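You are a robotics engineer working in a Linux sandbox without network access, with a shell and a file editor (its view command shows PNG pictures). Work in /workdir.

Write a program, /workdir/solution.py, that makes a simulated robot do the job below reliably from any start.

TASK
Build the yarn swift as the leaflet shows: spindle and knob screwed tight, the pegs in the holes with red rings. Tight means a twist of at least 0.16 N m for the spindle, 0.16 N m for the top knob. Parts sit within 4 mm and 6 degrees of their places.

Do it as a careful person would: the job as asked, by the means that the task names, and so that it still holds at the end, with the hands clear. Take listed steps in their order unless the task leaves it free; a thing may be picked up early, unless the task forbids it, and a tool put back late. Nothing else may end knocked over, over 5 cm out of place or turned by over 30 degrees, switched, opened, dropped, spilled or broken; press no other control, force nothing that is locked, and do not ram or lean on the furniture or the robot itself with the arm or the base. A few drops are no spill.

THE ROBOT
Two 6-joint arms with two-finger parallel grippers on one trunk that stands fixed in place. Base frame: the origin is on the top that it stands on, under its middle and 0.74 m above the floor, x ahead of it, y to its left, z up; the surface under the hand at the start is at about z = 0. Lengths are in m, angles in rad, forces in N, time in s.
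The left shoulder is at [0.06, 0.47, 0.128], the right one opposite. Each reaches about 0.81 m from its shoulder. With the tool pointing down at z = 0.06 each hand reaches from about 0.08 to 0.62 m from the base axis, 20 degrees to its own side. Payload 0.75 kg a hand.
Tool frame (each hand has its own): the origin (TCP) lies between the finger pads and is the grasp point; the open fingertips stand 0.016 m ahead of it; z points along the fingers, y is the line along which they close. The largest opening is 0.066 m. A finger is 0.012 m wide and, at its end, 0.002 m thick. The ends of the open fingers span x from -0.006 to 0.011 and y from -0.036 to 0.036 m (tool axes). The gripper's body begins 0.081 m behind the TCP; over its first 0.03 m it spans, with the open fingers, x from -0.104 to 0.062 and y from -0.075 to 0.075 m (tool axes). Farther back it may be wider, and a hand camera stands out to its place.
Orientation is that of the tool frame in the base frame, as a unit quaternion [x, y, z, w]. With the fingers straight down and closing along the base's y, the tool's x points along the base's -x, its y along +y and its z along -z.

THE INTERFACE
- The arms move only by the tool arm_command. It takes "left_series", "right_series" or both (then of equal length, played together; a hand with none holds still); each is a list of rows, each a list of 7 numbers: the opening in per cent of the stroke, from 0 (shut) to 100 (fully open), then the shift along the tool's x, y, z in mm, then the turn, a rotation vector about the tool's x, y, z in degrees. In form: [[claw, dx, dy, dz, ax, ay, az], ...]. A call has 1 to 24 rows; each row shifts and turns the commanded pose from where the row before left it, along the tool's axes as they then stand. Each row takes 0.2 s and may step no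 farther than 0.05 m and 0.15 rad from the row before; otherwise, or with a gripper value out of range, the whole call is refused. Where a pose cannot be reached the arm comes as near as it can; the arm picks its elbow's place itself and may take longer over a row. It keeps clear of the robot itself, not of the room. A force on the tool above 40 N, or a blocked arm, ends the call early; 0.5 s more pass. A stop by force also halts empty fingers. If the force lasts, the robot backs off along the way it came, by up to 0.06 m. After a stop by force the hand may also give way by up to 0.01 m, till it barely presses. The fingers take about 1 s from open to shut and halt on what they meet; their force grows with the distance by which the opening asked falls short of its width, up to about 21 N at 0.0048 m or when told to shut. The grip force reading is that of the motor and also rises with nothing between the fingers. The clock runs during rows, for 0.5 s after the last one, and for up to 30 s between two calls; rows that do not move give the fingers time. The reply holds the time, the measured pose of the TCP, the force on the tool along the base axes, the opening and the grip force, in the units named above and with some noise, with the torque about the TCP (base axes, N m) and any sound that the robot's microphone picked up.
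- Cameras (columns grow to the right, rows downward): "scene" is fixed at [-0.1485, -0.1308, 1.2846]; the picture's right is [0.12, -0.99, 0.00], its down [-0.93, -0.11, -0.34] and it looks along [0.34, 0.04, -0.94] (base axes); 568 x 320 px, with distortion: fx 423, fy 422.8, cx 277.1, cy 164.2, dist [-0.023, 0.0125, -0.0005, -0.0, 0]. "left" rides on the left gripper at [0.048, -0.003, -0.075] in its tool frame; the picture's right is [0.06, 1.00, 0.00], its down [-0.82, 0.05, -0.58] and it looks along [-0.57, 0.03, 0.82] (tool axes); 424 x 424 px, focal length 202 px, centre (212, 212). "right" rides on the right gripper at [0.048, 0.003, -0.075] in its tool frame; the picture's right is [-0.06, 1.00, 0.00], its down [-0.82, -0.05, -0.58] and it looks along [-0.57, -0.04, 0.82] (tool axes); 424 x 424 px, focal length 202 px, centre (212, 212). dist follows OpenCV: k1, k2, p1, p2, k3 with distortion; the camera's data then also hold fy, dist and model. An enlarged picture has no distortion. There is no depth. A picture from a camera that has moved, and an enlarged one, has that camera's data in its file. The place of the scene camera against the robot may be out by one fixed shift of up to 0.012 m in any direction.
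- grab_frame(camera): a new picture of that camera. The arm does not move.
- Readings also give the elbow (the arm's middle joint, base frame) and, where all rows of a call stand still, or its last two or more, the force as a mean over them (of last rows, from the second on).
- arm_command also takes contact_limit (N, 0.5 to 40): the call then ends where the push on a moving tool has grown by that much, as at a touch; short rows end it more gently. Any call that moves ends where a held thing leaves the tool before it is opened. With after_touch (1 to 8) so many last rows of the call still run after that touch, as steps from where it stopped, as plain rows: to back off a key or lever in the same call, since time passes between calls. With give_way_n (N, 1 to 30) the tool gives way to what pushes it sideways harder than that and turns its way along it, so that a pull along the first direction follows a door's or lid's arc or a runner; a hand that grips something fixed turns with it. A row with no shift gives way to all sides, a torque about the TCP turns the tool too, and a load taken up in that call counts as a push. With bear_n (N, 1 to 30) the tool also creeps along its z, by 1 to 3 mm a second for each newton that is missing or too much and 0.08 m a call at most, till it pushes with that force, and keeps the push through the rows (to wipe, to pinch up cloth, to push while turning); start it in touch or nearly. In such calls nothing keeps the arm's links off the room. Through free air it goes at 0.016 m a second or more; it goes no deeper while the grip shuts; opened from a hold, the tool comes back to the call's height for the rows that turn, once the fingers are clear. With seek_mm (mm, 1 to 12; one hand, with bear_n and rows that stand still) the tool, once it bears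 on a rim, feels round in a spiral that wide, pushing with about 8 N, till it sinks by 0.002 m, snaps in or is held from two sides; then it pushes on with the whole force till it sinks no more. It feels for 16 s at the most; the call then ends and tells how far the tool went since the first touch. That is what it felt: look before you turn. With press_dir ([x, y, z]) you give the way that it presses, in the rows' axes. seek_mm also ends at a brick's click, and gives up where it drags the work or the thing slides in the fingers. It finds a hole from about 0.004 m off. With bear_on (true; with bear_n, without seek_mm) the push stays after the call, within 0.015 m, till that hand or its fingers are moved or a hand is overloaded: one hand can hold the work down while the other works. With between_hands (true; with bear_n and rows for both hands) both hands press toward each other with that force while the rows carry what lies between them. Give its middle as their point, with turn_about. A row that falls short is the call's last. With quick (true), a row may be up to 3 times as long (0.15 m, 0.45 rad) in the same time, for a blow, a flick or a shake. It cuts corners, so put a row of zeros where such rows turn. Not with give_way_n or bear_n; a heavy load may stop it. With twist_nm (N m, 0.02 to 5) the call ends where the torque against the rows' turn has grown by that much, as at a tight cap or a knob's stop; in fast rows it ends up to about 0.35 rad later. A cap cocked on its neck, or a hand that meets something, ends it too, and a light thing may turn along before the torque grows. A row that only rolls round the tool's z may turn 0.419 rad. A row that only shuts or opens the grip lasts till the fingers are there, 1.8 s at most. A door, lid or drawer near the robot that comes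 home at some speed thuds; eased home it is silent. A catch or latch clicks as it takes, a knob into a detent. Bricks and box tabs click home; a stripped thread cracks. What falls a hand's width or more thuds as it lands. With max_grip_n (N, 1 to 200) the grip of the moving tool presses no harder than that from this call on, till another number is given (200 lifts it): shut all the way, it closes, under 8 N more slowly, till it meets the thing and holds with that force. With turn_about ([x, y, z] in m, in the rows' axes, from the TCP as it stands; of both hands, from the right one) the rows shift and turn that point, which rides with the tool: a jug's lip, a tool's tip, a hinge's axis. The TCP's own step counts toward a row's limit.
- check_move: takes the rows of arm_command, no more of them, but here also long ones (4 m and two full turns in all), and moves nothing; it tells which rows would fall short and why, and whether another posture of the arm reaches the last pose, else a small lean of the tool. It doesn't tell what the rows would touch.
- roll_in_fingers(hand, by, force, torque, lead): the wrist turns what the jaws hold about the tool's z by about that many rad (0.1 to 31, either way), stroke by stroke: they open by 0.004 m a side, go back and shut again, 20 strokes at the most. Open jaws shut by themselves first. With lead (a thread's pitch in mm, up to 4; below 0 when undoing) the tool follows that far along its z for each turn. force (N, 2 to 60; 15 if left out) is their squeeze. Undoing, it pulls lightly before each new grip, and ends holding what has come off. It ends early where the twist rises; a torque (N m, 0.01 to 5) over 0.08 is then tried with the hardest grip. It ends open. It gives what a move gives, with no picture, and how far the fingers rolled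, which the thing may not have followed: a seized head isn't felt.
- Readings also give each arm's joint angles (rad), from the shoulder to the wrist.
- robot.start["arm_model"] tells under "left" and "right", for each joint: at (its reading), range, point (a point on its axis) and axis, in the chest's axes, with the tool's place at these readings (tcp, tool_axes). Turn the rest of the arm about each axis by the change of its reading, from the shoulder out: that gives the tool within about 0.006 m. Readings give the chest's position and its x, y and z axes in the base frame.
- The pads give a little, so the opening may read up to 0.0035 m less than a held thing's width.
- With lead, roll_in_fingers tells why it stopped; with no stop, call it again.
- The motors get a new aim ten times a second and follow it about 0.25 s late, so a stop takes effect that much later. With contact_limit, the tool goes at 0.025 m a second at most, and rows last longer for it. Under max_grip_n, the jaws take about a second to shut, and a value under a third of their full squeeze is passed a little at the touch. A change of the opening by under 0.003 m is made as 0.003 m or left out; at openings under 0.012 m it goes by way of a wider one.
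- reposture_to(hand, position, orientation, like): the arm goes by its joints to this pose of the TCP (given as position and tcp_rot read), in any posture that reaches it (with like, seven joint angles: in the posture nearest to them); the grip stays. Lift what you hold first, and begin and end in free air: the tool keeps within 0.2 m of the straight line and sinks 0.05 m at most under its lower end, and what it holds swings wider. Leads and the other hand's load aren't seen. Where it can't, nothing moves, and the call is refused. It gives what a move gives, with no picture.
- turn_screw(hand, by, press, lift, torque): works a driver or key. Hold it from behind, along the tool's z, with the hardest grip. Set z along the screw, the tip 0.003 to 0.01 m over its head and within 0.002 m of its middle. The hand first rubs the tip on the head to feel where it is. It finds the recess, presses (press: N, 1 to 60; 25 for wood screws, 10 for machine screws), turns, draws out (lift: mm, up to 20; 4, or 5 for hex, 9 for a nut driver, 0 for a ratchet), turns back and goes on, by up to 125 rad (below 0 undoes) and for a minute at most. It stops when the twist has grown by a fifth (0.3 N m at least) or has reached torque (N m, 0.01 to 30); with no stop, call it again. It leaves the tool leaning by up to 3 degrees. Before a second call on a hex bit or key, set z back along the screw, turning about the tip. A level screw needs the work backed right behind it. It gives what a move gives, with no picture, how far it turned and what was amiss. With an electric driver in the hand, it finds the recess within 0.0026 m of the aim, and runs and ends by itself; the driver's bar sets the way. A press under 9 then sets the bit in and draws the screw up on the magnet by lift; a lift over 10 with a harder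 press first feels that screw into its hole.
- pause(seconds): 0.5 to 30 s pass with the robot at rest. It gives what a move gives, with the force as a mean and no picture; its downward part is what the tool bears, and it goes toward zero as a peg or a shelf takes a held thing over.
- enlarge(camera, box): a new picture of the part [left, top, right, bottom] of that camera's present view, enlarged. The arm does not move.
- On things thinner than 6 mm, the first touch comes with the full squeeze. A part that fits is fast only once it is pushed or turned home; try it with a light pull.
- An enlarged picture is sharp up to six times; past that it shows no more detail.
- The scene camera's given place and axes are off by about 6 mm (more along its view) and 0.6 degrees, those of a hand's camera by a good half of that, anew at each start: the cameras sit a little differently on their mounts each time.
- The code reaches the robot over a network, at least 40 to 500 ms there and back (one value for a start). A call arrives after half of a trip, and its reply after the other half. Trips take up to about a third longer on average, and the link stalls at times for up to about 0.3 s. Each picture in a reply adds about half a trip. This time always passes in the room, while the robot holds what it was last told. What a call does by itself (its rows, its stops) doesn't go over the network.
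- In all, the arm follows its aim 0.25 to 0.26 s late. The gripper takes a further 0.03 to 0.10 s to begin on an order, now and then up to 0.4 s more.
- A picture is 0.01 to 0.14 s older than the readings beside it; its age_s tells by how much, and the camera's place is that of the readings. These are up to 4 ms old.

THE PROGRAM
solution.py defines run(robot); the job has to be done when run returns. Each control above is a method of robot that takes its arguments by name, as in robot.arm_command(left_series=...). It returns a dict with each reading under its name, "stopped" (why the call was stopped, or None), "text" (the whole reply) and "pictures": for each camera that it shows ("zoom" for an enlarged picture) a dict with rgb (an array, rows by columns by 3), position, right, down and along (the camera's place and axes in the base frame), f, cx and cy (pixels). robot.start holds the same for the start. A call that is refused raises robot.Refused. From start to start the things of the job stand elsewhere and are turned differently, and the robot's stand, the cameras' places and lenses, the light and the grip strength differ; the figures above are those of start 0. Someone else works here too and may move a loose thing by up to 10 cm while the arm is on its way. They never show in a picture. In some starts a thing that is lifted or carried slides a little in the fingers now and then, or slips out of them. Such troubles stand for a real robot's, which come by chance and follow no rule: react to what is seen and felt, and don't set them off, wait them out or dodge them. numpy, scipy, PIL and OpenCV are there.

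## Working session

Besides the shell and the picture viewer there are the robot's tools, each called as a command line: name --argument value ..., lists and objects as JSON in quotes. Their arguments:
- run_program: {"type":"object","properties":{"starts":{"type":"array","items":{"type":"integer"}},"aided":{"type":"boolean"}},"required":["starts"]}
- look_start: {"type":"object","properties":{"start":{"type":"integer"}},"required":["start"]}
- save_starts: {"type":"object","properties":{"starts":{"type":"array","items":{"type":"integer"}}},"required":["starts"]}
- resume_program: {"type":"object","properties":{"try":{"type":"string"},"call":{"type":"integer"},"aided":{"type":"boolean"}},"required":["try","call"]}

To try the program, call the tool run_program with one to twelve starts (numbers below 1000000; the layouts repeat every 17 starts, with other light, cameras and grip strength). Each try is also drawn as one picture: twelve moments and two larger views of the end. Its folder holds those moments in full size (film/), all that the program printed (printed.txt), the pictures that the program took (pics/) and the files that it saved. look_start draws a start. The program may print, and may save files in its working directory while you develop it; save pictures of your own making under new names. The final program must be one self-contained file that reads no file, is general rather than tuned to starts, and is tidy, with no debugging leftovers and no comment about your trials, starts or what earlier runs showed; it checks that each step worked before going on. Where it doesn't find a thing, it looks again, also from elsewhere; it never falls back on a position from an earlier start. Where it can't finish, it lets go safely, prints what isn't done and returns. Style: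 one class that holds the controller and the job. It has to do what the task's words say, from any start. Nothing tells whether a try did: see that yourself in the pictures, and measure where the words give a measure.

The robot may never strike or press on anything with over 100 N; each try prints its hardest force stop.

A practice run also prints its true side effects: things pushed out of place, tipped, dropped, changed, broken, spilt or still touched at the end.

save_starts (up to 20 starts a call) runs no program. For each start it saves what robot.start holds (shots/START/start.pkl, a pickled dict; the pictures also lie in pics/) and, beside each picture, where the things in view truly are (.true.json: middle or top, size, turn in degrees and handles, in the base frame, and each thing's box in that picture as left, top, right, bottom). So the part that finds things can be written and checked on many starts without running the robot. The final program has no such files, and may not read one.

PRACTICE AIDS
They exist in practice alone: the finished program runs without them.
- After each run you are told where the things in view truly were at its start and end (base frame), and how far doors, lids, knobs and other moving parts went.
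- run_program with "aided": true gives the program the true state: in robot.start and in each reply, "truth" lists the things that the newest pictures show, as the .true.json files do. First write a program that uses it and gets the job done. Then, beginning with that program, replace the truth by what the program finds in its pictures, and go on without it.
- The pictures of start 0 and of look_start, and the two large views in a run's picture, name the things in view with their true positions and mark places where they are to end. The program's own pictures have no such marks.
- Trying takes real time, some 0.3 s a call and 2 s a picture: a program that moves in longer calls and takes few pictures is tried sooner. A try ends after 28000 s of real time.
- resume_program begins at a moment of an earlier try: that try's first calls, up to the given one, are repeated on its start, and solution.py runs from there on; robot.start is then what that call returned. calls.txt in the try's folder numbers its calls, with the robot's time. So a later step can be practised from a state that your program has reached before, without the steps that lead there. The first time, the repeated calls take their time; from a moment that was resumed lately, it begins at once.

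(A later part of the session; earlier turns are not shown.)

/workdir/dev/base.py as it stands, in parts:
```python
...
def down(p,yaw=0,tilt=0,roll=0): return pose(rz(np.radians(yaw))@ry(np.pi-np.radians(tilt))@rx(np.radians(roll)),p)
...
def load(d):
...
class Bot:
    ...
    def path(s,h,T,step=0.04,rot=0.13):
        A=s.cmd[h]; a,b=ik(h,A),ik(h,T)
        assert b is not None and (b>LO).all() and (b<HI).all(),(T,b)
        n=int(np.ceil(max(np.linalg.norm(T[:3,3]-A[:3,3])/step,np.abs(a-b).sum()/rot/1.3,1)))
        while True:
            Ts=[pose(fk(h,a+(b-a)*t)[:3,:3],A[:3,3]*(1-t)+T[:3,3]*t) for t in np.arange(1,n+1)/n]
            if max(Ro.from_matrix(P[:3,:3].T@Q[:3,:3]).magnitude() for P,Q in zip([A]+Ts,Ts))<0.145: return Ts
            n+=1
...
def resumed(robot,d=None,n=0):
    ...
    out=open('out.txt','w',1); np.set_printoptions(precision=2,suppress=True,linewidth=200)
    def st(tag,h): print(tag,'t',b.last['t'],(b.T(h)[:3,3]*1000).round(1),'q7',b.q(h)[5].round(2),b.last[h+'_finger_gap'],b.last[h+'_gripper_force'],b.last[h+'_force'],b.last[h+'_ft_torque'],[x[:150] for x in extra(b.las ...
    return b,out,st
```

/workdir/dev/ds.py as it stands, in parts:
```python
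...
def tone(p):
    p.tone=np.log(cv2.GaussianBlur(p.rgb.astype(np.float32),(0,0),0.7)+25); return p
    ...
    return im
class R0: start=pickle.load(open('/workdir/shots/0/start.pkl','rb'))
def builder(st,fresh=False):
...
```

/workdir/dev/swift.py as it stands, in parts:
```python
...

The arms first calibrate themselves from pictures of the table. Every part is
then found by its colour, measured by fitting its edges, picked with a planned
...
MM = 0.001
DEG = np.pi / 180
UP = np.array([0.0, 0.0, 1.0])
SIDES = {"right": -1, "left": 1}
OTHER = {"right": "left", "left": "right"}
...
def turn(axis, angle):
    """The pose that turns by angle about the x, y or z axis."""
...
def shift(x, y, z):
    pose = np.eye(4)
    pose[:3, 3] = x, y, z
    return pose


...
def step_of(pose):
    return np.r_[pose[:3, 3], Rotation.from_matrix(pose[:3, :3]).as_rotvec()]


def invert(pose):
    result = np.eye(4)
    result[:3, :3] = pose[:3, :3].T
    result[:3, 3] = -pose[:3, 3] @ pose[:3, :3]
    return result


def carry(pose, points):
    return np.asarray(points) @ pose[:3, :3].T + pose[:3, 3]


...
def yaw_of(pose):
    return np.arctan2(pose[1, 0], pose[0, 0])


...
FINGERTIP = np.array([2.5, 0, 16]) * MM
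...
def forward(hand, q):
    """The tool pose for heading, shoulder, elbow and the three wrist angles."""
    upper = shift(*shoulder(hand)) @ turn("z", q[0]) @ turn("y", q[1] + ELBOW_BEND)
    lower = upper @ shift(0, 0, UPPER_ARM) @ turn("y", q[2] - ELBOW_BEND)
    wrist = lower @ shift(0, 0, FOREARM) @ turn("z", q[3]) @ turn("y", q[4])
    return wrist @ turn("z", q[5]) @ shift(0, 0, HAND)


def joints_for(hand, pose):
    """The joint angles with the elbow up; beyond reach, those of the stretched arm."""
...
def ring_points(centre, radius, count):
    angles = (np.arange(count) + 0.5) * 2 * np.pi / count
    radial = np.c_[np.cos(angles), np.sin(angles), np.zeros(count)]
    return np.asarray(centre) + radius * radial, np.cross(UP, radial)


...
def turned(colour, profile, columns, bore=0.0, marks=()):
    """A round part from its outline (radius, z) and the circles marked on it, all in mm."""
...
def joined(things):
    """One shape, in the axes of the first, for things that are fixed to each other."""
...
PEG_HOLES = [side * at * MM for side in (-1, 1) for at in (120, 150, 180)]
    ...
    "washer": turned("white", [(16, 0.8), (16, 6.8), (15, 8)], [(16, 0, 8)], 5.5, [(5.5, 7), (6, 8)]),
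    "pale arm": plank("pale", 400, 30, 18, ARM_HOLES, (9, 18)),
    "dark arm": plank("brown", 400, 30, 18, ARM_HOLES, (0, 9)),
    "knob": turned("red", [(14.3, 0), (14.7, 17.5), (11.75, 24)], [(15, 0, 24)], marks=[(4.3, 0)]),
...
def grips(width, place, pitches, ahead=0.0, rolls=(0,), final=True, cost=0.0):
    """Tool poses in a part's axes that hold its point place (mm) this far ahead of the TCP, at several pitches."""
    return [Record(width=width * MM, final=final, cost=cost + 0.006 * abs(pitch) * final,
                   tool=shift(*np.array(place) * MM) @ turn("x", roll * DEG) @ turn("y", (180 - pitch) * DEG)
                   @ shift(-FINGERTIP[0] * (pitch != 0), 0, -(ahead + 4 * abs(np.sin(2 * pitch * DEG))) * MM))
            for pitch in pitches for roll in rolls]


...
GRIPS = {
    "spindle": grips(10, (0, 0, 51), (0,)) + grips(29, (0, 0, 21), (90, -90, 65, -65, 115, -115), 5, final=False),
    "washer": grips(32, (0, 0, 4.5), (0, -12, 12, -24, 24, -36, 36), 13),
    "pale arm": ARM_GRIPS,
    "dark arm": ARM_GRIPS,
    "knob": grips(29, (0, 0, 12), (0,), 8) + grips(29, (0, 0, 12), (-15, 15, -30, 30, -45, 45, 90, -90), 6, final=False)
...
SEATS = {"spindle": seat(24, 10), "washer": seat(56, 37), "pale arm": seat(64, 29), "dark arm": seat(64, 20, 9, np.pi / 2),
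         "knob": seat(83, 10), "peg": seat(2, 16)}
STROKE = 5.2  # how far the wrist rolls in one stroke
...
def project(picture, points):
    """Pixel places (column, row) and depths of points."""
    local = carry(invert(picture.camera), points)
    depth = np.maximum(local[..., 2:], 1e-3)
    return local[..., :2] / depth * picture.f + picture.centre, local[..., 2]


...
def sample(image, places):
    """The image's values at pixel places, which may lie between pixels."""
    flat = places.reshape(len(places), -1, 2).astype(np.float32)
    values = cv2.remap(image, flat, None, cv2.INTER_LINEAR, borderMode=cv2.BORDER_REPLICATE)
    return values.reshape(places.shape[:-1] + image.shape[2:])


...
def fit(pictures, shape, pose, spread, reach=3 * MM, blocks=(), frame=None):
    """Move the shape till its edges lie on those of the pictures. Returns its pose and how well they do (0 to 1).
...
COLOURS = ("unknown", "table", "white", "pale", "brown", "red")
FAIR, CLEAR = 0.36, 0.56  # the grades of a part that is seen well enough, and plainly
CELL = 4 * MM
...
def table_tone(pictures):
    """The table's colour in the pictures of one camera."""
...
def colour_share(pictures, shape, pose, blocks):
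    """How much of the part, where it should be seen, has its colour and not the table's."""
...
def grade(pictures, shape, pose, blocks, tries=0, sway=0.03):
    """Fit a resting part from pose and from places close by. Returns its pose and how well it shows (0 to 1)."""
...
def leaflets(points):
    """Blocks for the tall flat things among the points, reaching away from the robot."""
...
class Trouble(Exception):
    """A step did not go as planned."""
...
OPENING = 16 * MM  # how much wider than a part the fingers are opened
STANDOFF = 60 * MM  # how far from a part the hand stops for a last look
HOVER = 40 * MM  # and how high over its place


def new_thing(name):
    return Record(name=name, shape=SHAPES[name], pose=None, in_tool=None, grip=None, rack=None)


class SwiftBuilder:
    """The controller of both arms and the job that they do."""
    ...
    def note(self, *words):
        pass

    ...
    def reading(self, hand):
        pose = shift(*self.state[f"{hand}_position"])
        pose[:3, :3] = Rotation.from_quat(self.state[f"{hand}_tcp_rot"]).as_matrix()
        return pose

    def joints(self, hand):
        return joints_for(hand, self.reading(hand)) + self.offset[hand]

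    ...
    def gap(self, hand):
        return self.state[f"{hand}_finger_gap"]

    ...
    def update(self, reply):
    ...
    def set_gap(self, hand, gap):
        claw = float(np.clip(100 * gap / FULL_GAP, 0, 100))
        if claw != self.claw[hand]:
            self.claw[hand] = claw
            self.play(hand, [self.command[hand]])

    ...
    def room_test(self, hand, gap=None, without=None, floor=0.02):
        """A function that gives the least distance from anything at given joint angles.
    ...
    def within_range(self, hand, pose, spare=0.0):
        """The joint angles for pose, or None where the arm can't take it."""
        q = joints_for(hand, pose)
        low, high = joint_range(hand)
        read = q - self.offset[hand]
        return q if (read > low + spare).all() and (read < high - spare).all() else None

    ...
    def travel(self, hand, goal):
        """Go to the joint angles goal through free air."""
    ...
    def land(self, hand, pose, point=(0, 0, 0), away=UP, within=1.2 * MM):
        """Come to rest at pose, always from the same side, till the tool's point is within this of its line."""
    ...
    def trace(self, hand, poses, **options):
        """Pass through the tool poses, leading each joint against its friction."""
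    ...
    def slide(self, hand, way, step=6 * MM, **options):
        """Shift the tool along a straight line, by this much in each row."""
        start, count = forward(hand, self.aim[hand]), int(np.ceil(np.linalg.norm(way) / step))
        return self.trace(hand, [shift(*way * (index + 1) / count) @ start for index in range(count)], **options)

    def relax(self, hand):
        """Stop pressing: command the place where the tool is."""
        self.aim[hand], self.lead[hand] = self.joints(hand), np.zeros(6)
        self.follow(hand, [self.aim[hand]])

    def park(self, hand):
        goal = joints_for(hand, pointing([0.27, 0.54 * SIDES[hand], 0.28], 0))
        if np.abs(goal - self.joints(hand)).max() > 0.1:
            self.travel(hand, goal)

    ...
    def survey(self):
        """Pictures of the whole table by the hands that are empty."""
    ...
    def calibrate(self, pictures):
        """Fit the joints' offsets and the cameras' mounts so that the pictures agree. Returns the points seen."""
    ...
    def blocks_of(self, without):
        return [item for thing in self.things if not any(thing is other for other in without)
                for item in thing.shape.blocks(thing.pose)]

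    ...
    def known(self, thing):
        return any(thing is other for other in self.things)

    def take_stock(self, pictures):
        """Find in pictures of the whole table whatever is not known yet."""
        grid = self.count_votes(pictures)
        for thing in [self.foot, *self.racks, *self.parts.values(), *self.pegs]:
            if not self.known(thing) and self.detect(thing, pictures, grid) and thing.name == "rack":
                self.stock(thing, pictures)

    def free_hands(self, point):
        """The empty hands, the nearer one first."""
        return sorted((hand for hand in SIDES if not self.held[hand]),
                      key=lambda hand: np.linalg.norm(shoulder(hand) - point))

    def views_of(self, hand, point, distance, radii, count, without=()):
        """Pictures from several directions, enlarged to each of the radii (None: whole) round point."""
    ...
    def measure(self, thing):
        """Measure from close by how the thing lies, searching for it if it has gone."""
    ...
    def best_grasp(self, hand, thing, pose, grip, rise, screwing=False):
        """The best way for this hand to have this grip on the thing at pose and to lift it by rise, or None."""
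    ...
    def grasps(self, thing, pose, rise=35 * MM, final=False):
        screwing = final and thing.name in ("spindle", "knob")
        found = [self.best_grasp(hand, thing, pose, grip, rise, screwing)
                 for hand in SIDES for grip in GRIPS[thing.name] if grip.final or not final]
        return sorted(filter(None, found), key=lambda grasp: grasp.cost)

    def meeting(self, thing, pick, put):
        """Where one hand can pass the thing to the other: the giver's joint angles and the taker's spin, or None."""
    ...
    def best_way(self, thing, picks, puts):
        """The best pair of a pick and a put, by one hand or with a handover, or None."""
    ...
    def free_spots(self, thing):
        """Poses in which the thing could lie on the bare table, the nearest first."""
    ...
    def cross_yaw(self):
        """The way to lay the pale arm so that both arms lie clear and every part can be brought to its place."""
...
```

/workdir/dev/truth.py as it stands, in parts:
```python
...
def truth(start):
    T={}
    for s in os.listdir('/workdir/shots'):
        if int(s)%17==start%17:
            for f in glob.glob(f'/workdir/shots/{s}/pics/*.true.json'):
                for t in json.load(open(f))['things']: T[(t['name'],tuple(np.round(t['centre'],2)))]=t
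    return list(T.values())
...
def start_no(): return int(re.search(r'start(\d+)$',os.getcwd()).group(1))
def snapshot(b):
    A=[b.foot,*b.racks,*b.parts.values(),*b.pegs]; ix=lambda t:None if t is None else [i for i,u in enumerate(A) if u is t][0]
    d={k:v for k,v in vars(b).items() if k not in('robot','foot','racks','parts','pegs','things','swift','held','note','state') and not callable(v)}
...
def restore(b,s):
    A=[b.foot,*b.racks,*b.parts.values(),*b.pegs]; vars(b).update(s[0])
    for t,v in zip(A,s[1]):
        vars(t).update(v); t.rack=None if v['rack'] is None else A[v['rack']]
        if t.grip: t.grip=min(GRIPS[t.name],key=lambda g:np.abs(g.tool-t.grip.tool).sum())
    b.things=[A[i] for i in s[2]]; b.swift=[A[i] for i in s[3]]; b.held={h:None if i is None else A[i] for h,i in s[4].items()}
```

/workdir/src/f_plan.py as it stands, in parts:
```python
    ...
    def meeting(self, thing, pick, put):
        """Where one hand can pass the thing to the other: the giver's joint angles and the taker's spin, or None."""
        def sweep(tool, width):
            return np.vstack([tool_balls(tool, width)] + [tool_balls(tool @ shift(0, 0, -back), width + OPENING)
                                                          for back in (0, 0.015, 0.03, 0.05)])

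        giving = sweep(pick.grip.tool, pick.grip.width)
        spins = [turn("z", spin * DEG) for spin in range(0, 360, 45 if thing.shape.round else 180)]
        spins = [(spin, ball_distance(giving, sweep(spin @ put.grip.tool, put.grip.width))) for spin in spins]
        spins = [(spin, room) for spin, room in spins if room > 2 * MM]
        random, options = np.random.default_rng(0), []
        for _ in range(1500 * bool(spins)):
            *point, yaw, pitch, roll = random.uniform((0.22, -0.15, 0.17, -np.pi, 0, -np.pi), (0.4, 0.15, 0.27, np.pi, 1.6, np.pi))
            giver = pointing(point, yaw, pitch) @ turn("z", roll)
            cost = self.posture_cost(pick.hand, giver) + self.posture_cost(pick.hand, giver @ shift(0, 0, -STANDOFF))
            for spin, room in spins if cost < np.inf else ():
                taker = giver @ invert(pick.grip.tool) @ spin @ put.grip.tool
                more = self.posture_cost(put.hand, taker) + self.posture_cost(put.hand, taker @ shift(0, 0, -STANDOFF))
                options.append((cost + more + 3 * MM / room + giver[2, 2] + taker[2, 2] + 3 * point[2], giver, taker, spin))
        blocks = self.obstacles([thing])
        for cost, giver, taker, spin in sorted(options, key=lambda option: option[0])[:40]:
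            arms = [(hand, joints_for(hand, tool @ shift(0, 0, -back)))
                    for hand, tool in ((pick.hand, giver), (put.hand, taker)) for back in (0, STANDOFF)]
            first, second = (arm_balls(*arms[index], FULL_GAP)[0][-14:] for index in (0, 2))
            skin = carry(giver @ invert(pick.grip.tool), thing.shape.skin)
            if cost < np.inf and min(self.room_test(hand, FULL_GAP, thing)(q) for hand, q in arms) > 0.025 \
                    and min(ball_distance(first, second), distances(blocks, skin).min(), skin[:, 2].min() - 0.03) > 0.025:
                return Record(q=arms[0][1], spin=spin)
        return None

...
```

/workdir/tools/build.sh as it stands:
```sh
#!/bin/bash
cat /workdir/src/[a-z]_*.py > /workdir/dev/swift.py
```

```bash
cd /workdir; cat > src/g_handle.py <<'EOF'

    # ---- handling

    def last_look(self, hand, thing):
        """The thing's pose as this hand's camera sees it now."""
        picture = self.photograph(hand, carry(thing.pose, thing.shape.middle), min(thing.shape.size, 0.06) + 0.012)
        pose, score = grade([picture], thing.shape, thing.pose, self.blocks_of([thing]), 3)
        self.note("last look", thing.name, round(score, 2), step_of(invert(thing.pose) @ pose) / ([MM] * 3 + [DEG] * 3))
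        if score < DIM:
            raise Trouble(f"the {thing.name} is no longer where it was")
        return pose

    def reach_in(self, hand, tool):
        """Bring the open fingers to the pose tool, along its z axis."""
        ahead = tool[:3, 2]
        self.land(hand, tool @ shift(0, 0, -34 * MM), FINGERTIP, -ahead)
        for _ in range(3):
            short = (tool - self.tool(hand))[:3, 3] @ ahead
            if abs(short) < MM or self.slide(hand, short * ahead, contact_limit=12):
                break
        self.note("reached", (invert(tool) @ self.tool(hand))[:3, 3] / MM)
        if (tool - self.tool(hand))[:3, 3] @ ahead > 4 * MM:
            raise Trouble(f"the {hand} fingers met something")

    def close_on(self, hand, thing, pose, grip):
        """Shut the fingers on the thing at pose and check that they have it."""
        self.set_gap(hand, 0)
        self.note("gap", thing.name, self.gap(hand) / MM)
        if not -4 * MM < self.gap(hand) - grip.width < 2.5 * MM:
            self.set_gap(hand, grip.width + OPENING)
            raise Trouble(f"the {hand} fingers missed the {thing.name}")
        miss = (invert(self.tool(hand)) @ pose @ grip.tool)[:3, 3]
        self.held = {side: None if other is thing else other for side, other in self.held.items()}
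        self.held[hand] = thing
        thing.grip, thing.in_tool, thing.rack = grip, shift(miss[0], 0, miss[2]) @ invert(grip.tool), None
        self.update(self.state)

    def grasp(self, thing, hand, grip, spin):
        self.set_gap(hand, grip.width + OPENING)
        self.travel(hand, joints_for(hand, thing.pose @ spin @ grip.tool @ shift(0, 0, -STANDOFF)))
        pose = self.last_look(hand, thing) @ spin
        self.reach_in(hand, pose @ grip.tool)
        self.close_on(hand, thing, pose, grip)

    def back_off(self, hand, gap):
        """Open the fingers and draw them back."""
        self.relax(hand)
        self.held[hand] = None
        self.set_gap(hand, gap)
        self.slide(hand, -STANDOFF * self.tool(hand)[:3, 2], 10 * MM)

    def inspect(self, hand, picture=None):
        """Measure how the thing lies in the fingers."""
        thing = self.held[hand]
        if picture is None:
            picture = self.photograph(hand, carry(thing.pose, thing.shape.middle), min(thing.shape.size, 0.05) + 0.01)
        frame = picture.tool @ shift(0, 0, 8 * MM)
        best, quality = None, 0.0
        for x, z, pitch in SLIPS:
            guess = frame @ shift(x * MM, 0, z * MM) @ turn("y", pitch * DEG) @ invert(frame) @ picture.tool @ thing.in_tool
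            pose, score = fit([picture], thing.shape, guess, (4 * MM, MM, 4 * MM, 0.01, 0.08, 0.01), frame=frame)
            if score > quality + 0.03:
                best, quality = pose, score
            if quality > PLAIN:
                break
        if quality < DIM:
            raise Trouble(f"the {thing.name} can't be made out in the fingers")
        self.note("in hand", thing.name, round(quality, 2),
                  step_of(invert(picture.tool) @ best @ thing.grip.tool) / ([MM] * 3 + [DEG] * 3))
        thing.in_tool = invert(picture.tool) @ best
        self.update(self.state)

    def pick_up(self, thing, pick):
        self.park(OTHER[pick.hand])
        self.grasp(thing, pick.hand, pick.grip, pick.spin)
        self.slide(pick.hand, 35 * MM * UP)
        self.inspect(pick.hand)

    def hand_over(self, thing, way):
        giver, taker = way.pick.hand, way.put.hand
        self.travel(giver, way.meeting.q)
        self.grasp(thing, taker, way.put.grip, way.meeting.spin)
        self.back_off(giver, way.pick.grip.width + OPENING)
        self.park(giver)
        self.inspect(taker)

    def carry_along(self, thing, way):
        """Get the thing into the hand that is to put it down."""
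        if not self.holder(thing):
            self.pick_up(thing, way.pick)
        if way.meeting:
            self.hand_over(thing, way)

    def holder(self, thing):
        return next((hand for hand in SIDES if self.held[hand] is thing), None)

    def lower(self, hand, level, press=4 * MM):
        """Lower the held thing till it bears on something. Returns how far its origin then is above level."""
        while True:
            high = self.held[hand].pose[2, 3] - level
            lag = (self.tool(hand) - forward(hand, self.aim[hand]))[2, 3]
            if lag > press or high < -8 * MM or self.slide(hand, (lag - press - 2 * MM) * UP, 3 * MM):
                return high

    def put_down(self, hand, pose):
        thing = self.held[hand]
        tool = pose @ invert(thing.in_tool)
        self.travel(hand, joints_for(hand, shift(0, 0, 30 * MM) @ tool))
        self.trace(hand, [shift(0, 0, height * MM) @ tool for height in (24, 18, 12, 8)])
        self.lower(hand, pose[2, 3], 2.5 * MM)
        self.back_off(hand, thing.grip.width + OPENING)
EOF
cat > src/h_job.py <<'EOF'

    # ---- the swift

    def move_swift(self, pose):
        for thing in self.swift:
            thing.pose = pose @ thing.place

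    def built(self, thing):
        return any(thing is other for other in self.swift)

    def build_in(self, thing, place):
        thing.place = place
        self.swift.append(thing)
        self.move_swift(self.foot.pose)

    def locate_swift(self):
        """Measure where the foot stands and how the arms on it are turned."""
        yaw = yaw_of(self.foot.pose)
        self.measure(self.foot)
        self.move_swift(shift(*self.foot.pose[:3, 3]) @ turn("z", yaw))
        if self.built(self.parts["pale arm"]):
            point = self.foot.pose[:3, 3] + 0.07 * UP
            pictures = self.views_of(self.free_hands(point)[0], point, 0.27, [0.2], 2, self.swift)
            turning = [thing for thing in self.swift if thing.name in ("pale arm", "dark arm", "peg")]
            poses = [self.foot.pose @ turn("z", angle * DEG) for angle in range(-180, 180, 3)]
            shares = [sum(colour_share(pictures, thing.shape, pose @ thing.place, ()) for thing in turning) for pose in poses]
            pose = poses[np.argmax(shares - 0.05 * np.abs(np.linspace(-1, 1, len(poses))))]
            pose, quality = fit(pictures, joined(self.swift), pose, (3 * MM, 3 * MM, MM, 0.002, 0.002, 0.05), 6 * MM,
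                                frame=pose)
            self.note("swift", round(quality, 2), round(max(shares), 2), (yaw_of(pose) - yaw) / DEG)
            self.move_swift(pose)

    def fetch(self, thing, place):
        """Get the thing into a hand that can bring it to its place on the foot. Returns that hand's grasp."""
        for _ in range(4):
            if not self.holder(thing):
                self.measure(thing)
            picks = self.grasps(thing, thing.pose) if not self.holder(thing) else \
                [Record(cost=0.0, hand=self.holder(thing), grip=thing.grip)]
            puts = self.grasps(thing, self.foot.pose @ place, SEATS[thing.name].depth + HOVER, True)
            if not picks or not puts:
                raise Trouble(f"no way to grip the {thing.name}: {len(picks)} {len(puts)}")
            way = self.best_way(thing, picks, puts)
            if way:
                self.note("way", thing.name, way.pick.hand, way.put.hand, round(way.cost, 1))
                self.carry_along(thing, way)
                return way.put
            self.relay(thing, picks, puts)
        raise Trouble(f"the {thing.name} could not be fetched")

    def relay(self, thing, picks, puts):
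        """Lay the thing on a free spot from where it can be brought to its place."""
        for spot in itertools.islice(self.free_spots(thing), 40):
            there = self.grasps(thing, spot)
            way = self.best_way(thing, picks, there)
            if way and self.best_way(thing, there, puts):
                self.note("relay", thing.name, spot[:3, 3])
                self.carry_along(thing, way)
                self.put_down(way.put.hand, spot @ way.put.spin)
                return
        raise Trouble(f"no free spot for the {thing.name}")

    def sight(self, hand, host, place):
        """Hover beside the held thing's place on the host things and measure both. Returns that place's pose."""
        thing = self.held[hand]
        seat = SEATS[thing.name]
        over = shift(0, 0, seat.depth + HOVER) @ host[0].pose @ place @ invert(thing.in_tool)
        asides = [(-12, 0), (-6, 0), (0, 0)] if thing.shape.round else [(0, 32), (0, -32), (0, 20), (0, -20), (0, 0)]
        goals = [self.within_range(hand, shift(*(over[:3, :2] @ aside) * (MM, MM, 0)) @ over) for aside in asides]
        room = self.room_test(hand)
        self.travel(hand, next((q for q in goals if q is not None and room(q) > 4 * MM), goals[-1]))
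        entry = carry(host[0].pose @ place, seat.nose + seat.depth * UP)
        pictures = [self.photograph(hand, (entry + carry(thing.pose, seat.nose)) / 2, 0.035),
                    self.photograph(hand, entry - 0.03 * UP, 0.1)]
        self.inspect(hand, pictures[0])
        shape, blocks = joined(host), self.blocks_of(host)
        pose, quality = max((fit(pictures, shape, host[0].pose, (4 * MM, 4 * MM, 2 * MM, 0.005, 0.005, 0.03), reach, blocks,
                                 shift(*entry)) for reach in (2 * MM, 4 * MM, 7 * MM)), key=lambda item: item[1])
        self.note("sight", round(quality, 2), (carry(pose @ place, seat.nose + seat.depth * UP) - entry) / MM,
                  step_of(pose @ invert(host[0].pose))[3:] / DEG)
        if quality < DIM:
            raise Trouble("the swift is no longer where it was")
        if host[0] is self.foot:
            self.move_swift(pose)
        return pose @ place

    def aim_at(self, hand, pose, within=0.5 * MM):
        """Bring the held thing to rest at pose."""
        thing = self.held[hand]
        self.land(hand, pose @ invert(thing.in_tool), carry(thing.in_tool, SEATS[thing.name].nose), UP, within)

    def enter(self, hand, pose):
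        """Put the held thing's leading end into the mouth of its place at pose. Returns how high it then stands."""
        thing = self.held[hand]
        depth = SEATS[thing.name].depth
        axes = (pose @ invert(thing.in_tool))[:3, :2]
        rim = depth
        if thing.name in SCREWS:
            self.aim_at(hand, shift(*axes @ (0, 9 * MM) * (1, 1, 0) + (depth + 4 * MM) * UP) @ pose, 1.5 * MM)
            rim = self.lower(hand, pose[2, 3])
            self.note("rim", (rim - depth) / MM)
            self.slide(hand, 15 * MM * UP)
        for peck in PECKS:
            self.aim_at(hand, shift(*axes @ peck * (MM, MM, 0) + (rim + 3 * MM) * UP) @ pose)
            high = self.lower(hand, pose[2, 3])
            self.note("peck", peck, (rim - high) / MM, (thing.pose - pose)[:2, 3] / MM, self.state[f"{hand}_force"])
            if high < rim - (1.2 * MM if thing.name in SCREWS else 4 * MM):
                return high
            self.slide(hand, 12 * MM * UP)
        raise Trouble(f"the {thing.name} does not find its place")

    def seat_home(self, hand, pose, high):
        """Work the held thing down to pose, with small circles where it catches."""
        thing = self.held[hand]
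        for radius in (0.8, 1.3, 1.8, 2.4, 1.3, 2.4):
            if high < 2.5 * MM:
                return
            start = forward(hand, self.aim[hand])
            self.trace(hand, [shift(radius * MM * np.cos(angle), radius * MM * np.sin(angle), 0) @ start
                              for angle in np.arange(13) * np.pi / 5] + [start])
            high = self.lower(hand, pose[2, 3])
            self.note("wiggle", radius, high / MM, (thing.pose - pose)[:2, 3] / MM, self.state[f"{hand}_force"])
        if high > 2.5 * MM:
            raise Trouble(f"the {thing.name} sticks above its place")

    def mount_part(self, thing, place, host):
        """Fetch the thing and put it at place on the foot; a screw gets its first turn."""
        put = self.fetch(thing, place)
        hand = put.hand
        self.park(OTHER[hand])
        pose = self.sight(hand, host, invert(host[0].place) @ place @ put.spin)
        high = self.enter(hand, pose)
        if thing.name in SCREWS:
            self.stroke(hand)
            self.note("first stroke", (high - thing.pose[2, 3] + pose[2, 3]) / MM)
            place = shift(0, 0, thing.pose[2, 3] - pose[2, 3]) @ place
        else:
            self.seat_home(hand, pose, high)
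        self.back_off(hand, thing.grip.width + OPENING)
        self.build_in(thing, place)

    # ---- screwing

    def twist(self, hand, angle, press, **options):
        """Turn the held thing clockwise about its own axis while pressing it down."""
        thing = self.held[hand]
        centre = shift(*carry(self.tool(hand), carry(thing.in_tool, thing.shape.middle) * (1, 0, 1)))
        start = forward(hand, self.aim[hand])
        start = shift(0, 0, self.tool(hand)[2, 3] - press - start[2, 3]) @ start
        centre[:2, 3] += (start - self.tool(hand))[:2, 3]
        angles = np.linspace(0, angle, 1 + int(np.ceil(angle / 0.13)))[1:]
        return self.trace(hand, [centre @ shift(0, 0, -PITCH * part / (2 * np.pi)) @ turn("z", -part) @ invert(centre) @ start
                                 for part in angles], **options)

    def stroke(self, hand):
        """Turn the held thing as far as the wrist goes. Returns whether it is tight."""
        while (left := STROKE / 2 - self.joints(hand)[5]) > 0.1:
            stop = self.twist(hand, left, 3 * MM, twist_nm=0.11)
            torques = [self.torque(hand)]
            self.note("stroke", stop and stop[:60], round(self.joints(hand)[5], 2), torques[-1], self.tool(hand)[:3, 3] / MM,
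                      self.state[f"{hand}_force"], self.gap(hand) / MM)
            while (stop and len(torques) < 4 or max(torques[-3:]) > 0.17) and self.joints(hand)[5] < 2.88:
                self.twist(hand, 3 * DEG, 5 * MM)
                torques.append(self.torque(hand))
                self.note("  inch", torques[-1], self.state[f"{hand}_force"][2], self.tool(hand)[2, 3] / MM)
                if min(torques[-2:]) > TIGHT or len(torques) > 15 and np.median(torques[-15:]) > TIGHT - 0.04:
                    return True
            if not stop:
                break
        return False

    def torque(self, hand):
        return self.state[f"{hand}_ft_torque"][2]

    def screw_home(self, thing):
        """Turn the thing that stands in its thread till it is tight."""
        grip = SCREWS[thing.name]
        options = [self.best_grasp(hand, thing, thing.pose, grip, 0.01, True) for hand in SIDES]
        if not any(options):
            raise Trouble(f"the {thing.name} is out of reach")
        best = min(filter(None, options), key=lambda option: option.cost)
        hand, home = best.hand, SEATS[thing.name].place
        self.park(OTHER[hand])
        self.grasp(thing, hand, grip, best.spin)
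        for _ in range(14):
            before = self.tool(hand)
            thing.tight = self.stroke(hand)
            thing.place = shift(0, 0, (self.tool(hand) - before)[2, 3]) @ thing.place
            self.note("height", (thing.place - home)[2, 3] / MM)
            if thing.tight:
                break
            self.regrip(hand, grip)
        self.back_off(hand, grip.width + OPENING)
        if not thing.tight:
            raise Trouble(f"the {thing.name} does not get tight")
        thing.place = home
        self.move_swift(self.foot.pose)

    def regrip(self, hand, grip):
        """Open the fingers, roll the wrist back and take the thing in its thread anew."""
        thing = self.held[hand]
        self.relax(hand)
        self.held[hand] = None
        self.set_gap(hand, grip.width + OPENING)
        pose = shift(*carry(self.tool(hand), thing.in_tool[:3, 3] * (1, 0, 1))) @ turn("z", yaw_of(thing.pose))
        angles = np.linspace(0, self.joints(hand)[5] + STROKE / 2, 42)
        self.trace(hand, [shift(0, 0, 4 * MM) @ pose @ turn("z", angle) @ grip.tool for angle in angles])
        thing.pose = pose @ turn("z", angles[-1])
        picture = self.photograph(hand, carry(thing.pose, thing.shape.middle), 0.035)
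        pose, quality = fit([picture], thing.shape, thing.pose, (3 * MM, 3 * MM, 0.3 * MM, 0.003, 0.003, 1e-4))
        self.note("regrip", round(quality, 2), (pose - thing.pose)[:3, 3] / MM)
        if quality < DIM:
            raise Trouble(f"the {thing.name} has left its place")
        self.trace(hand, [pose @ grip.tool] * 2)
        self.slide(hand, (pose @ grip.tool - self.tool(hand))[:3, 3])
        self.note("reached", (invert(pose @ grip.tool) @ self.tool(hand))[:3, 3] / MM)
        self.close_on(hand, thing, pose, grip)

    # ---- the steps

    def prepare(self):
        """Calibrate the arms and find what is on the table."""
        pictures = self.survey()
        self.furniture = leaflets(self.calibrate(pictures)) or self.furniture[1:]
        for hand in SIDES:
            self.table[hand] = table_tone([picture for picture in pictures if picture.hand == hand])
        for picture in pictures:
            picture.table = self.table[picture.hand]
        self.take_stock(pictures)
        self.swift = [self.foot]

    def add_part(self, thing):
        self.locate_swift()
        if thing.name == "pale arm":
            self.move_swift(shift(*self.foot.pose[:3, 3]) @ turn("z", self.cross_yaw()[1]))
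        self.mount_part(thing, SEATS[thing.name].place, list(self.swift))

    def marked_hole(self, arm, side):
        """The place on the foot of a peg in the red-ringed hole at one end of the arm."""
        point = carry(arm.pose, [side * 0.15, 0, 18 * MM])
        holes = [at for at in PEG_HOLES if at * side > 0]
        for hand in self.free_hands(point):
            for picture in self.views_of(hand, point, 0.18, [0.06], 1, self.swift):
                pose, quality = fit([picture], arm.shape, arm.pose, (3 * MM, 3 * MM, MM, 0.005, 0.005, 0.02), frame=shift(*point))
                tones = [sample(picture.tone, project(picture, carry(pose, ring_points([at, 0, 18 * MM], 7 * MM, 24)[0]))[0])
                         for at in holes]
                redness = np.array([np.median(tone[:, 0] - tone[:, 1]) for tone in tones])
                self.note("rings", arm.name, side, round(quality, 2), redness)
                if redness.max() > np.median(redness) + 0.2:
                    return arm.place @ shift(holes[redness.argmax()], 0, 0) @ SEATS["peg"].place
        raise Trouble(f"no red ring is seen at an end of the {arm.name}")

    def add_peg(self, arm, side):
        self.locate_swift()
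        place = self.marked_hole(arm, side)
        loose = [peg for peg in self.pegs if self.known(peg) and not self.built(peg)]
        puts = self.grasps(loose[0], self.foot.pose @ place, SEATS["peg"].depth + HOVER, True)

        def effort(peg):
            way = self.best_way(peg, self.grasps(peg, peg.pose), puts)
            return -1 if self.holder(peg) else way.cost if way else np.inf

        self.mount_part(min(loose, key=effort), place, [arm])

    def steps_left(self):
        """What is still to do, in the leaflet's order: (words, method, arguments)."""
        steps = [] if self.swift else [("finding the parts", self.prepare, ())]
        for name in ("spindle", "washer", "pale arm", "dark arm", "knob"):
            thing = self.parts[name]
            if not self.built(thing):
                steps.append((f"putting on the {name}", self.add_part, (thing,)))
            if name in SCREWS and not thing.tight:
                steps.append((f"tightening the {name}", self.screw_home, (thing,)))
        for name, side in itertools.product(("pale arm", "dark arm"), (-1, 1)):
            end = (SEATS[name].place @ shift(side, 0, 0))[:2, 3]
            if not any(self.built(peg) and peg.place[:2, 3] @ end > 0.1 for peg in self.pegs):
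                steps.append((f"setting a peg in the {name}", self.add_peg, (self.parts[name], side)))
        return steps
EOF
python - <<'EOF'
import re
p='/workdir/src/d_motion.py'; s=open(p).read()
s=s.replace("in_tool=None, grip=None, rack=None)","in_tool=None, grip=None, rack=None, place=np.eye(4),\n                  tight=False)")
s=s.replace('''HOVER = 40 * MM  # and how high over its place
''','''HOVER = 40 * MM  # and how high over its place
# Where a part is sought in the fingers (mm along the tool's x and z, degrees about its y), and tried on its place (mm).
SLIPS = [(0, 0, 0), (3, 0, 0), (-3, 0, 0), (0, 4, 0), (0, -4, 0), (0, 0, 7), (0, 0, -7), (0, 8, 0), (0, 0, 15), (0, 0, -15)]
PECKS = [(0, 0), (0.9, 0), (-0.9, 0), (0, 0.9), (0, -0.9), (1.7, 0), (-1.7, 0)]
''')
open(p,'w').write(s)
p='/workdir/src/c_y.py'; s=open(p).read()
s=s.replace("FAIR, CLEAR = 0.36, 0.56  # the grades of a part that is seen well enough, and plainly","DIM, FAIR, CLEAR, PLAIN = 0.25, 0.36, 0.56, 0.7  # grades for how well a part is seen")
open(p,'w').write(s)
p='/workdir/src/b_shapes.py'; s=open(p).read()
s=s.rstrip('\n')+'''
PITCH = 1.25 * MM
TIGHT = 0.27  # N m as read, the wrist's own friction included
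SCREWS = {"spindle": grips(29, (0, 0, 21), (0,), 12)[0], "knob": GRIPS["knob"][0]}  # the grips for turning
'''
open(p,'w').write(s)
p='/workdir/dev/truth.py'; s=open(p).read()
s=s.replace("min(GRIPS[t.name],key","min(GRIPS[t.name]+[SCREWS['spindle']],key")
open(p,'w').write(s)
EOF
cat > solution.py <<'EOF'
import sys; sys.path.insert(0,'/workdir/dev')
from harness import run
EOF
cat > dev/harness.py <<'EOF'
from truth import *
import pickle,time,traceback,shutil,json
class Wrap:
    """counts calls, logs the replies without pictures"""
    def __init__(s,robot,start,n): s.r=robot; s.start=start; s.Refused=robot.Refused; s.n=n; s.f=open('replies.txt','w',1)
    def __getattr__(s,name):
        def f(**k):
            r=getattr(s.r,name)(**k); s.n+=1
            x=[l for l in r['text'].split('\n') if not l.startswith(('left_','right_','chest','t:')) and 'allow' not in l]
            h=[q for q in SIDES if q+'_series' in k]
            print(s.n,name,r.get('t'),*[(q,r[q+'_position'],r[q+'_force'],r[q+'_ft_torque'],r[q+'_finger_gap']) for q in h],x,file=s.f)
            if 'truth' in r and r['pictures']: s.truth=r['truth']
            return r
        return f
def run(robot):
    cfg=json.load(open('/workdir/dev/cfg.json')); shutil.copy('/workdir/dev/swift.py','swift_used.py')
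    out=open('out.txt','w',1); np.set_printoptions(precision=2,suppress=True,linewidth=200)
    if robot.start['t']>0:
        cks=[pickle.load(open(f,'rb')) for f in sorted(glob.glob(f'/workdir/runs/*_start{start_no()}/ck*.pkl'))]
        ck=min(cks[::-1],key=lambda c:abs(c['t']-robot.start['t']))
        w=Wrap(robot,pickle.load(open('/workdir/shots/0/start.pkl','rb')),ck['n']); b=SwiftBuilder(w); restore(b,ck['s']); b.state=robot.start
        print('resumed',ck['n'],ck['t'],robot.start['t'],file=out)
    else: w=Wrap(robot,robot.start,0); b=SwiftBuilder(w)
    b.note=lambda *x:print('%d %.0f'%(w.n,b.state['t']),*x,file=out)
    os.makedirs('p',exist_ok=True); photo=b.photograph
    def photograph(*a,**k):
        p=photo(*a,**k)
        if b.swift:
            d={k:v for k,v in vars(p).items() if k!='tone'}; d['rgb']=cv2.imencode('.png',p.rgb,[cv2.IMWRITE_PNG_COMPRESSION,1])[1]
            d['things']=[(t.name,t.pose) for t in b.things]; pickle.dump(d,open(f'p/{w.n}.pkl','wb'))
        return p
    b.photograph=photograph
    steps=b.steps_left; count=[0]; t0=time.time(); c0=time.process_time()
    def steps_left():
        s=steps(); pickle.dump(dict(n=w.n,t=b.state['t'],s=snapshot(b)),open(f'ck{w.n}.pkl','wb'))
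        b.note('=====',s[0][0] if s else 'done','real %.0f cpu %.0f'%(time.time()-t0,time.process_time()-c0)); count[0]+=1
        if count[0]>cfg.get('steps',99) or s and cfg.get('until') and cfg['until'] in s[0][0]: raise KeyboardInterrupt
        return s
    b.steps_left=steps_left
    try:
        if cfg.get('script'): exec(open(cfg['script']).read(),{**globals(),'b':b,'w':w})
        elif cfg.get('recover'): b.build()
        else:
            while (s:=b.steps_left()): s[0][1](*s[0][2])
    except KeyboardInterrupt: pass
    except Exception as e:
        b.note('EXC',traceback.format_exc()[-900:]); print(w.n,repr(e))
EOF
echo '{"steps":3}' > dev/cfg.json; tools/build.sh; tools/py -c "import swift" 2>&1 | tail -3; PYTHONPATH=$PYTHONPATH:/workdir/dev python -c "import harness"
```

```text
  File "<string>", line 1, in <module>
    import swift
ModuleNotFoundError: No module named 'swift'
```

run_program --starts '[0,18,22,32]'

```text
start 0: the program ran to its end; ended at 120 s after 62 calls; force stops 0; side effects: none; picture: runs/022_start0/film.png
truly, at the start (base frame, m): swift foot middle [0.237, -0.147, 0.017], turned 88.0 degrees; thick washer middle [0.53, 0.14, 0.004], turned -84.0 degrees; pale arm middle [0.417, -0.111, 0.021], turned -86.0 degrees; dark arm middle [0.481, -0.106, 0.021], turned -86.0 degrees; yarn peg middle [0.304, 0.094, 0.061], turned 70.0 degrees; yarn peg middle [0.27, 0.0, 0.061], turned 70.0 degrees; yarn peg middle [0.244, -0.303, 0.061], turned 115.0 degrees; yarn peg middle [0.287, -0.394, 0.061], turned 115.0 degrees; spindle middle [0.253, 0.215, 0.015], turned -112.0 degrees; top knob middle [0.389, -0.392, 0.012], turned -100.0 degrees; spindle rack middle [0.287, 0.047, 0.012], turned -110.0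 degrees; arm rest middle [0.449, -0.108, 0.006], turned -86.0 degrees; peg holder middle [0.266, -0.349, 0.012], turned -65.0 degrees; leaflet middle [0.638, -0.136, 0.133], turned -87.0 degrees
truly, at the end (base frame, m): swift foot middle [0.237, -0.147, 0.017], turned 88.0 degrees; thick washer middle [0.53, 0.14, 0.004], turned -84.0 degrees; pale arm middle [0.417, -0.111, 0.021], turned -86.0 degrees; dark arm middle [0.481, -0.106, 0.021], turned -86.0 degrees; yarn peg middle [0.304, 0.094, 0.061], turned 70.0 degrees; yarn peg middle [0.27, 0.0, 0.061], turned 70.0 degrees; yarn peg middle [0.244, -0.303, 0.061], turned 115.0 degrees; yarn peg middle [0.287, -0.394, 0.061], turned 115.0 degrees; spindle middle [0.253, 0.215, 0.015], turned -112.0 degrees; top knob middle [0.389, -0.392, 0.012], turned -100.0 degrees; eye white middle [0.298, 0.429, 0.006], turned -90.0 degrees; lid frame middle [0.413, 0.455, 0.015], turned -90.0 degrees; frame rest middle [0.413, 0.455, 0.005], turned -90.0 degrees; iris middle [0.298, 0.53, 0.006], turned 90.0 degrees; peg holder middle [0.266, -0.349, 0.012], turned -65.0 degrees; spindle rack middle [0.287, 0.047, 0.012], turned -110.0 degrees
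62 TypeError("can't multiply sequence by non-int of type 'numpy.bool'")

start 18: the program ran to its end; ended at 96 s after 62 calls; force stops 0; side effects: none; picture: runs/022_start18/film.png
truly, at the start (base frame, m): swift foot middle [0.269, -0.144, 0.017], turned -108.0 degrees; thick washer middle [0.099, -0.085, 0.004], turned 175.0 degrees; pale arm middle [0.426, -0.11, 0.021], turned -93.0 degrees; dark arm middle [0.488, -0.342, 0.016], turned 91.0 degrees; yarn peg middle [0.297, 0.117, 0.061], turned 99.0 degrees; yarn peg middle [0.313, 0.018, 0.061], turned 99.0 degrees; yarn peg middle [0.258, -0.303, 0.061], turned 114.0 degrees; yarn peg middle [0.298, -0.395, 0.061], turned 114.0 degrees; spindle middle [0.406, 0.176, 0.015], turned 12.0 degrees; top knob middle [0.37, -0.432, 0.012], turned 13.0 degrees; spindle rack middle [0.305, 0.068, 0.012], turned -81.0 degrees; peg holder middle [0.278, -0.349, 0.012], turned -66.0 degrees; arm rest middle [0.458, -0.111, 0.006], turned -93.0 degrees; leaflet middle [0.632, -0.157, 0.133], turned -92.0 degrees; lid frame middle [0.413, 0.455, 0.015], turned -90.0 degrees; frame rest middle [0.413, 0.455, 0.005], turned -90.0 degrees
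truly, at the end (base frame, m): swift foot middle [0.269, -0.144, 0.017], turned -108.0 degrees; thick washer middle [0.099, -0.085, 0.004], turned 175.0 degrees; pale arm middle [0.426, -0.11, 0.021], turned -93.0 degrees; dark arm middle [0.488, -0.342, 0.016], turned 91.0 degrees; yarn peg middle [0.297, 0.117, 0.061], turned 99.0 degrees; yarn peg middle [0.313, 0.018, 0.061], turned 99.0 degrees; yarn peg middle [0.258, -0.303, 0.061], turned 114.0 degrees; yarn peg middle [0.298, -0.395, 0.061], turned 114.0 degrees; spindle middle [0.406, 0.176, 0.015], turned 12.0 degrees; top knob middle [0.37, -0.432, 0.012], turned 13.0 degrees; eye white middle [0.298, 0.429, 0.006], turned -90.0 degrees; lid frame middle [0.413, 0.455, 0.015], turned -90.0 degrees; frame rest middle [0.413, 0.455, 0.005], turned -90.0 degrees; iris middle [0.298, 0.53, 0.006], turned 90.0 degrees; peg holder middle [0.278, -0.349, 0.012], turned -66.0 degrees; spindle rack middle [0.305, 0.068, 0.012], turned -81.0 degrees
62 TypeError("can't multiply sequence by non-int of type 'numpy.bool'")

start 22: the program ran to its end; ended at 103 s after 62 calls; force stops 0; side effects: none; picture: runs/022_start22/film.png
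truly, at the start (base frame, m): swift foot middle [0.27, -0.147, 0.017], turned -121.0 degrees; thick washer middle [0.247, 0.202, 0.004], turned -102.0 degrees; pale arm middle [0.449, -0.144, 0.021], turned -91.0 degrees; dark arm middle [0.513, -0.145, 0.021], turned -91.0 degrees; yarn peg middle [0.318, 0.115, 0.061], turned 104.0 degrees; yarn peg middle [0.342, 0.018, 0.061], turned 104.0 degrees; yarn peg middle [0.302, -0.34, 0.061], turned 80.0 degrees; yarn peg middle [0.285, -0.438, 0.061], turned 80.0 degrees; spindle middle [0.443, 0.182, 0.015], turned -88.0 degrees; top knob middle [0.18, -0.526, 0.012], turned 132.0 degrees; spindle rack middle [0.33, 0.066, 0.012], turned -76.0 degrees; arm rest middle [0.481, -0.144, 0.006], turned -91.0 degrees; peg holder middle [0.294, -0.389, 0.012], turned -100.0 degrees; leaflet middle [0.645, -0.15, 0.133], turned -90.0 degrees; eye white middle [0.298, 0.429, 0.006], turned -90.0 degrees; lid frame middle [0.413, 0.455, 0.015], turned -90.0 degrees
truly, at the end (base frame, m): swift foot middle [0.27, -0.147, 0.017], turned -121.0 degrees; thick washer middle [0.247, 0.202, 0.004], turned -102.0 degrees; pale arm middle [0.449, -0.144, 0.021], turned -91.0 degrees; dark arm middle [0.513, -0.145, 0.021], turned -91.0 degrees; yarn peg middle [0.318, 0.115, 0.061], turned 104.0 degrees; yarn peg middle [0.342, 0.018, 0.061], turned 104.0 degrees; yarn peg middle [0.302, -0.34, 0.061], turned 80.0 degrees; yarn peg middle [0.285, -0.438, 0.061], turned 80.0 degrees; spindle middle [0.443, 0.182, 0.015], turned -88.0 degrees; top knob middle [0.18, -0.526, 0.012], turned 132.0 degrees; eye white middle [0.298, 0.429, 0.006], turned -90.0 degrees; lid frame middle [0.413, 0.455, 0.015], turned -90.0 degrees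; frame rest middle [0.413, 0.455, 0.005], turned -90.0 degrees; peg holder middle [0.294, -0.389, 0.012], turned -100.0 degrees; iris middle [0.298, 0.53, 0.006], turned 90.0 degrees; spindle rack middle [0.33, 0.066, 0.012], turned -76.0 degrees
62 TypeError("can't multiply sequence by non-int of type 'numpy.bool'")

start 32: the program ran to its end; ended at 95 s after 62 calls; force stops 0; side effects: none; picture: runs/022_start32/film.png
truly, at the start (base frame, m): swift foot middle [0.243, -0.271, 0.017], turned -157.0 degrees; thick washer middle [0.304, 0.178, 0.004], turned 71.0 degrees; pale arm middle [0.428, -0.31, 0.021], turned -98.0 degrees; dark arm middle [0.491, -0.318, 0.021], turned -98.0 degrees; yarn peg middle [0.237, 0.016, 0.061], turned 112.0 degrees; yarn peg middle [0.274, -0.077, 0.061], turned 112.0 degrees; yarn peg middle [0.316, -0.429, 0.061], turned 86.0 degrees; yarn peg middle [0.309, -0.528, 0.061], turned 86.0 degrees; spindle middle [0.415, 0.131, 0.015], turned 2.0 degrees; top knob middle [0.19, -0.589, 0.012], turned -79.0 degrees; peg holder middle [0.312, -0.479, 0.012], turned -94.0 degrees; lid frame middle [0.413, 0.355, 0.015], turned -90.0 degrees; iris middle [0.298, 0.43, 0.006], turned 90.0 degrees; thumb nut middle [0.503, 0.46, 0.006], turned 90.0 degrees; frame rest middle [0.413, 0.355, 0.005], turned -90.0 degrees; thumb nut middle [0.503, 0.4, 0.006], turned 90.0 degrees
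truly, at the end (base frame, m): swift foot middle [0.243, -0.271, 0.017], turned -157.0 degrees; thick washer middle [0.304, 0.178, 0.004], turned 71.0 degrees; pale arm middle [0.428, -0.31, 0.021], turned -98.0 degrees; dark arm middle [0.491, -0.318, 0.021], turned -98.0 degrees; yarn peg middle [0.237, 0.016, 0.061], turned 112.0 degrees; yarn peg middle [0.274, -0.077, 0.061], turned 112.0 degrees; yarn peg middle [0.316, -0.429, 0.061], turned 86.0 degrees; yarn peg middle [0.309, -0.528, 0.061], turned 86.0 degrees; spindle middle [0.415, 0.131, 0.015], turned 2.0 degrees; top knob middle [0.19, -0.589, 0.012], turned -79.0 degrees; eye white middle [0.298, 0.329, 0.006], turned -90.0 degrees; lid frame middle [0.413, 0.355, 0.015], turned -90.0 degrees; frame rest middle [0.413, 0.355, 0.005], turned -90.0 degrees; iris middle [0.298, 0.43, 0.006], turned 90.0 degrees; peg holder middle [0.312, -0.479, 0.012], turned -94.0 degrees; thumb nut middle [0.503, 0.4, 0.006], turned 90.0 degrees
62 TypeError("can't multiply sequence by non-int of type 'numpy.bool'")
```

```bash
cd /workdir; tail -22 runs/022_start0/out.txt | cut -c1-200; python -m pyflakes dev/swift.py 2>&1 | head
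```

```text
62 119 detect dark arm 0.73 [ 479.4 -114.2   19.9   93.1    0.7]
62 119 detect spindle 0.55 [257.  211.   15.5 -22.3  90.1]
62 119 detect knob 0.69 [ 380.1 -399.     8.5    7.     0.2]
62 119 detect washer 0.69 [531.9 131.2   4.   -0.    1.9]
62 119 ===== putting on the spindle real 173 cpu 16
62 119 EXC Traceback (most recent call last):
  File "/workdir/dev/harness.py", line 44, in run
    while (s:=b.steps_left()): s[0][1](*s[0][2])
                               ~~~~~~~^^^^^^^^^^
  File "/workdir/dev/swift.py", line 1643, in add_part
    self.locate_swift()
    ~~~~~~~~~~~~~~~~~^^
  File "/workdir/dev/swift.py", line 1429, in locate_swift
    self.measure(self.foot)
    ~~~~~~~~~~~~^^^^^^^^^^^
  File "/workdir/dev/swift.py", line 1160, in measure
    pictures = self.close_ups(thing)
  File "/workdir/dev/swift.py", line 1132, in close_ups
    radii = [thing.shape.size + 0.015] + [0.045] * (thing.shape.size > 0.1)
                                         ~~~~~~~~^~~~~~~~~~~~~~~~~~~~~~~~~~
TypeError: can't multiply sequence by non-int of type 'numpy.bool'
python3.13: No module named pyflakes
```

```bash
cd /workdir; sed -i 's/\[0.045\] \* (thing.shape.size > 0.1)/[0.045] * int(thing.shape.size > 0.1)/' src/e_find.py; sed -i 's/for _ in range(1500 \* bool(spins))/for _ in range(1500 if spins else 0)/' src/f_plan.py; echo '{"steps":2}' > dev/cfg.json; tools/build.sh; tail -2 runs/022_start0/calls.txt
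```

```text
61 119.0 s arm_command
62 119.4 s grab_frame
```

resume_program --try "022_start0" --call 62

```text
start 0: the program ran to its end; ended at 322 s after 90 calls; force stops 0; side effects: none; picture: runs/023_start0/film.png
truly, at the start (base frame, m): swift foot middle [0.237, -0.147, 0.017], turned 88.0 degrees; thick washer middle [0.53, 0.14, 0.004], turned -84.0 degrees; pale arm middle [0.417, -0.111, 0.021], turned -86.0 degrees; dark arm middle [0.481, -0.106, 0.021], turned -86.0 degrees; yarn peg middle [0.304, 0.094, 0.061], turned 70.0 degrees; yarn peg middle [0.27, 0.0, 0.061], turned 70.0 degrees; yarn peg middle [0.244, -0.303, 0.061], turned 115.0 degrees; yarn peg middle [0.287, -0.394, 0.061], turned 115.0 degrees; spindle middle [0.253, 0.215, 0.015], turned -112.0 degrees; top knob middle [0.389, -0.392, 0.012], turned -100.0 degrees; spindle rack middle [0.287, 0.047, 0.012], turned -110.0 degrees; arm rest middle [0.449, -0.108, 0.006], turned -86.0 degrees; peg holder middle [0.266, -0.349, 0.012], turned -65.0 degrees; leaflet middle [0.638, -0.136, 0.133], turned -87.0 degrees
truly, at the end (base frame, m): swift foot middle [0.237, -0.147, 0.017], turned 88.0 degrees; thick washer middle [0.53, 0.14, 0.004], turned -84.0 degrees; pale arm middle [0.417, -0.111, 0.021], turned -86.0 degrees; dark arm middle [0.481, -0.106, 0.021], turned -86.0 degrees; yarn peg middle [0.304, 0.094, 0.061], turned 70.0 degrees; yarn peg middle [0.27, 0.0, 0.061], turned 70.0 degrees; yarn peg middle [0.244, -0.303, 0.061], turned 115.0 degrees; yarn peg middle [0.287, -0.394, 0.061], turned 115.0 degrees; spindle middle [0.226, -0.119, 0.048], turned 36.0 degrees; top knob middle [0.389, -0.392, 0.012], turned -100.0 degrees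; peg holder middle [0.266, -0.349, 0.012], turned -65.0 degrees; spindle rack middle [0.287, 0.047, 0.012], turned -110.0 degrees; arm rest middle [0.449, -0.108, 0.006], turned -86.0 degrees; iris middle [0.298, 0.53, 0.006], turned 90.0 degrees; eye white middle [0.298, 0.429, 0.006], turned -90.0 degrees; lid frame middle [0.413, 0.455, 0.015], turned -90.0 degrees
152 Trouble('the spindle is no longer where it was')
```

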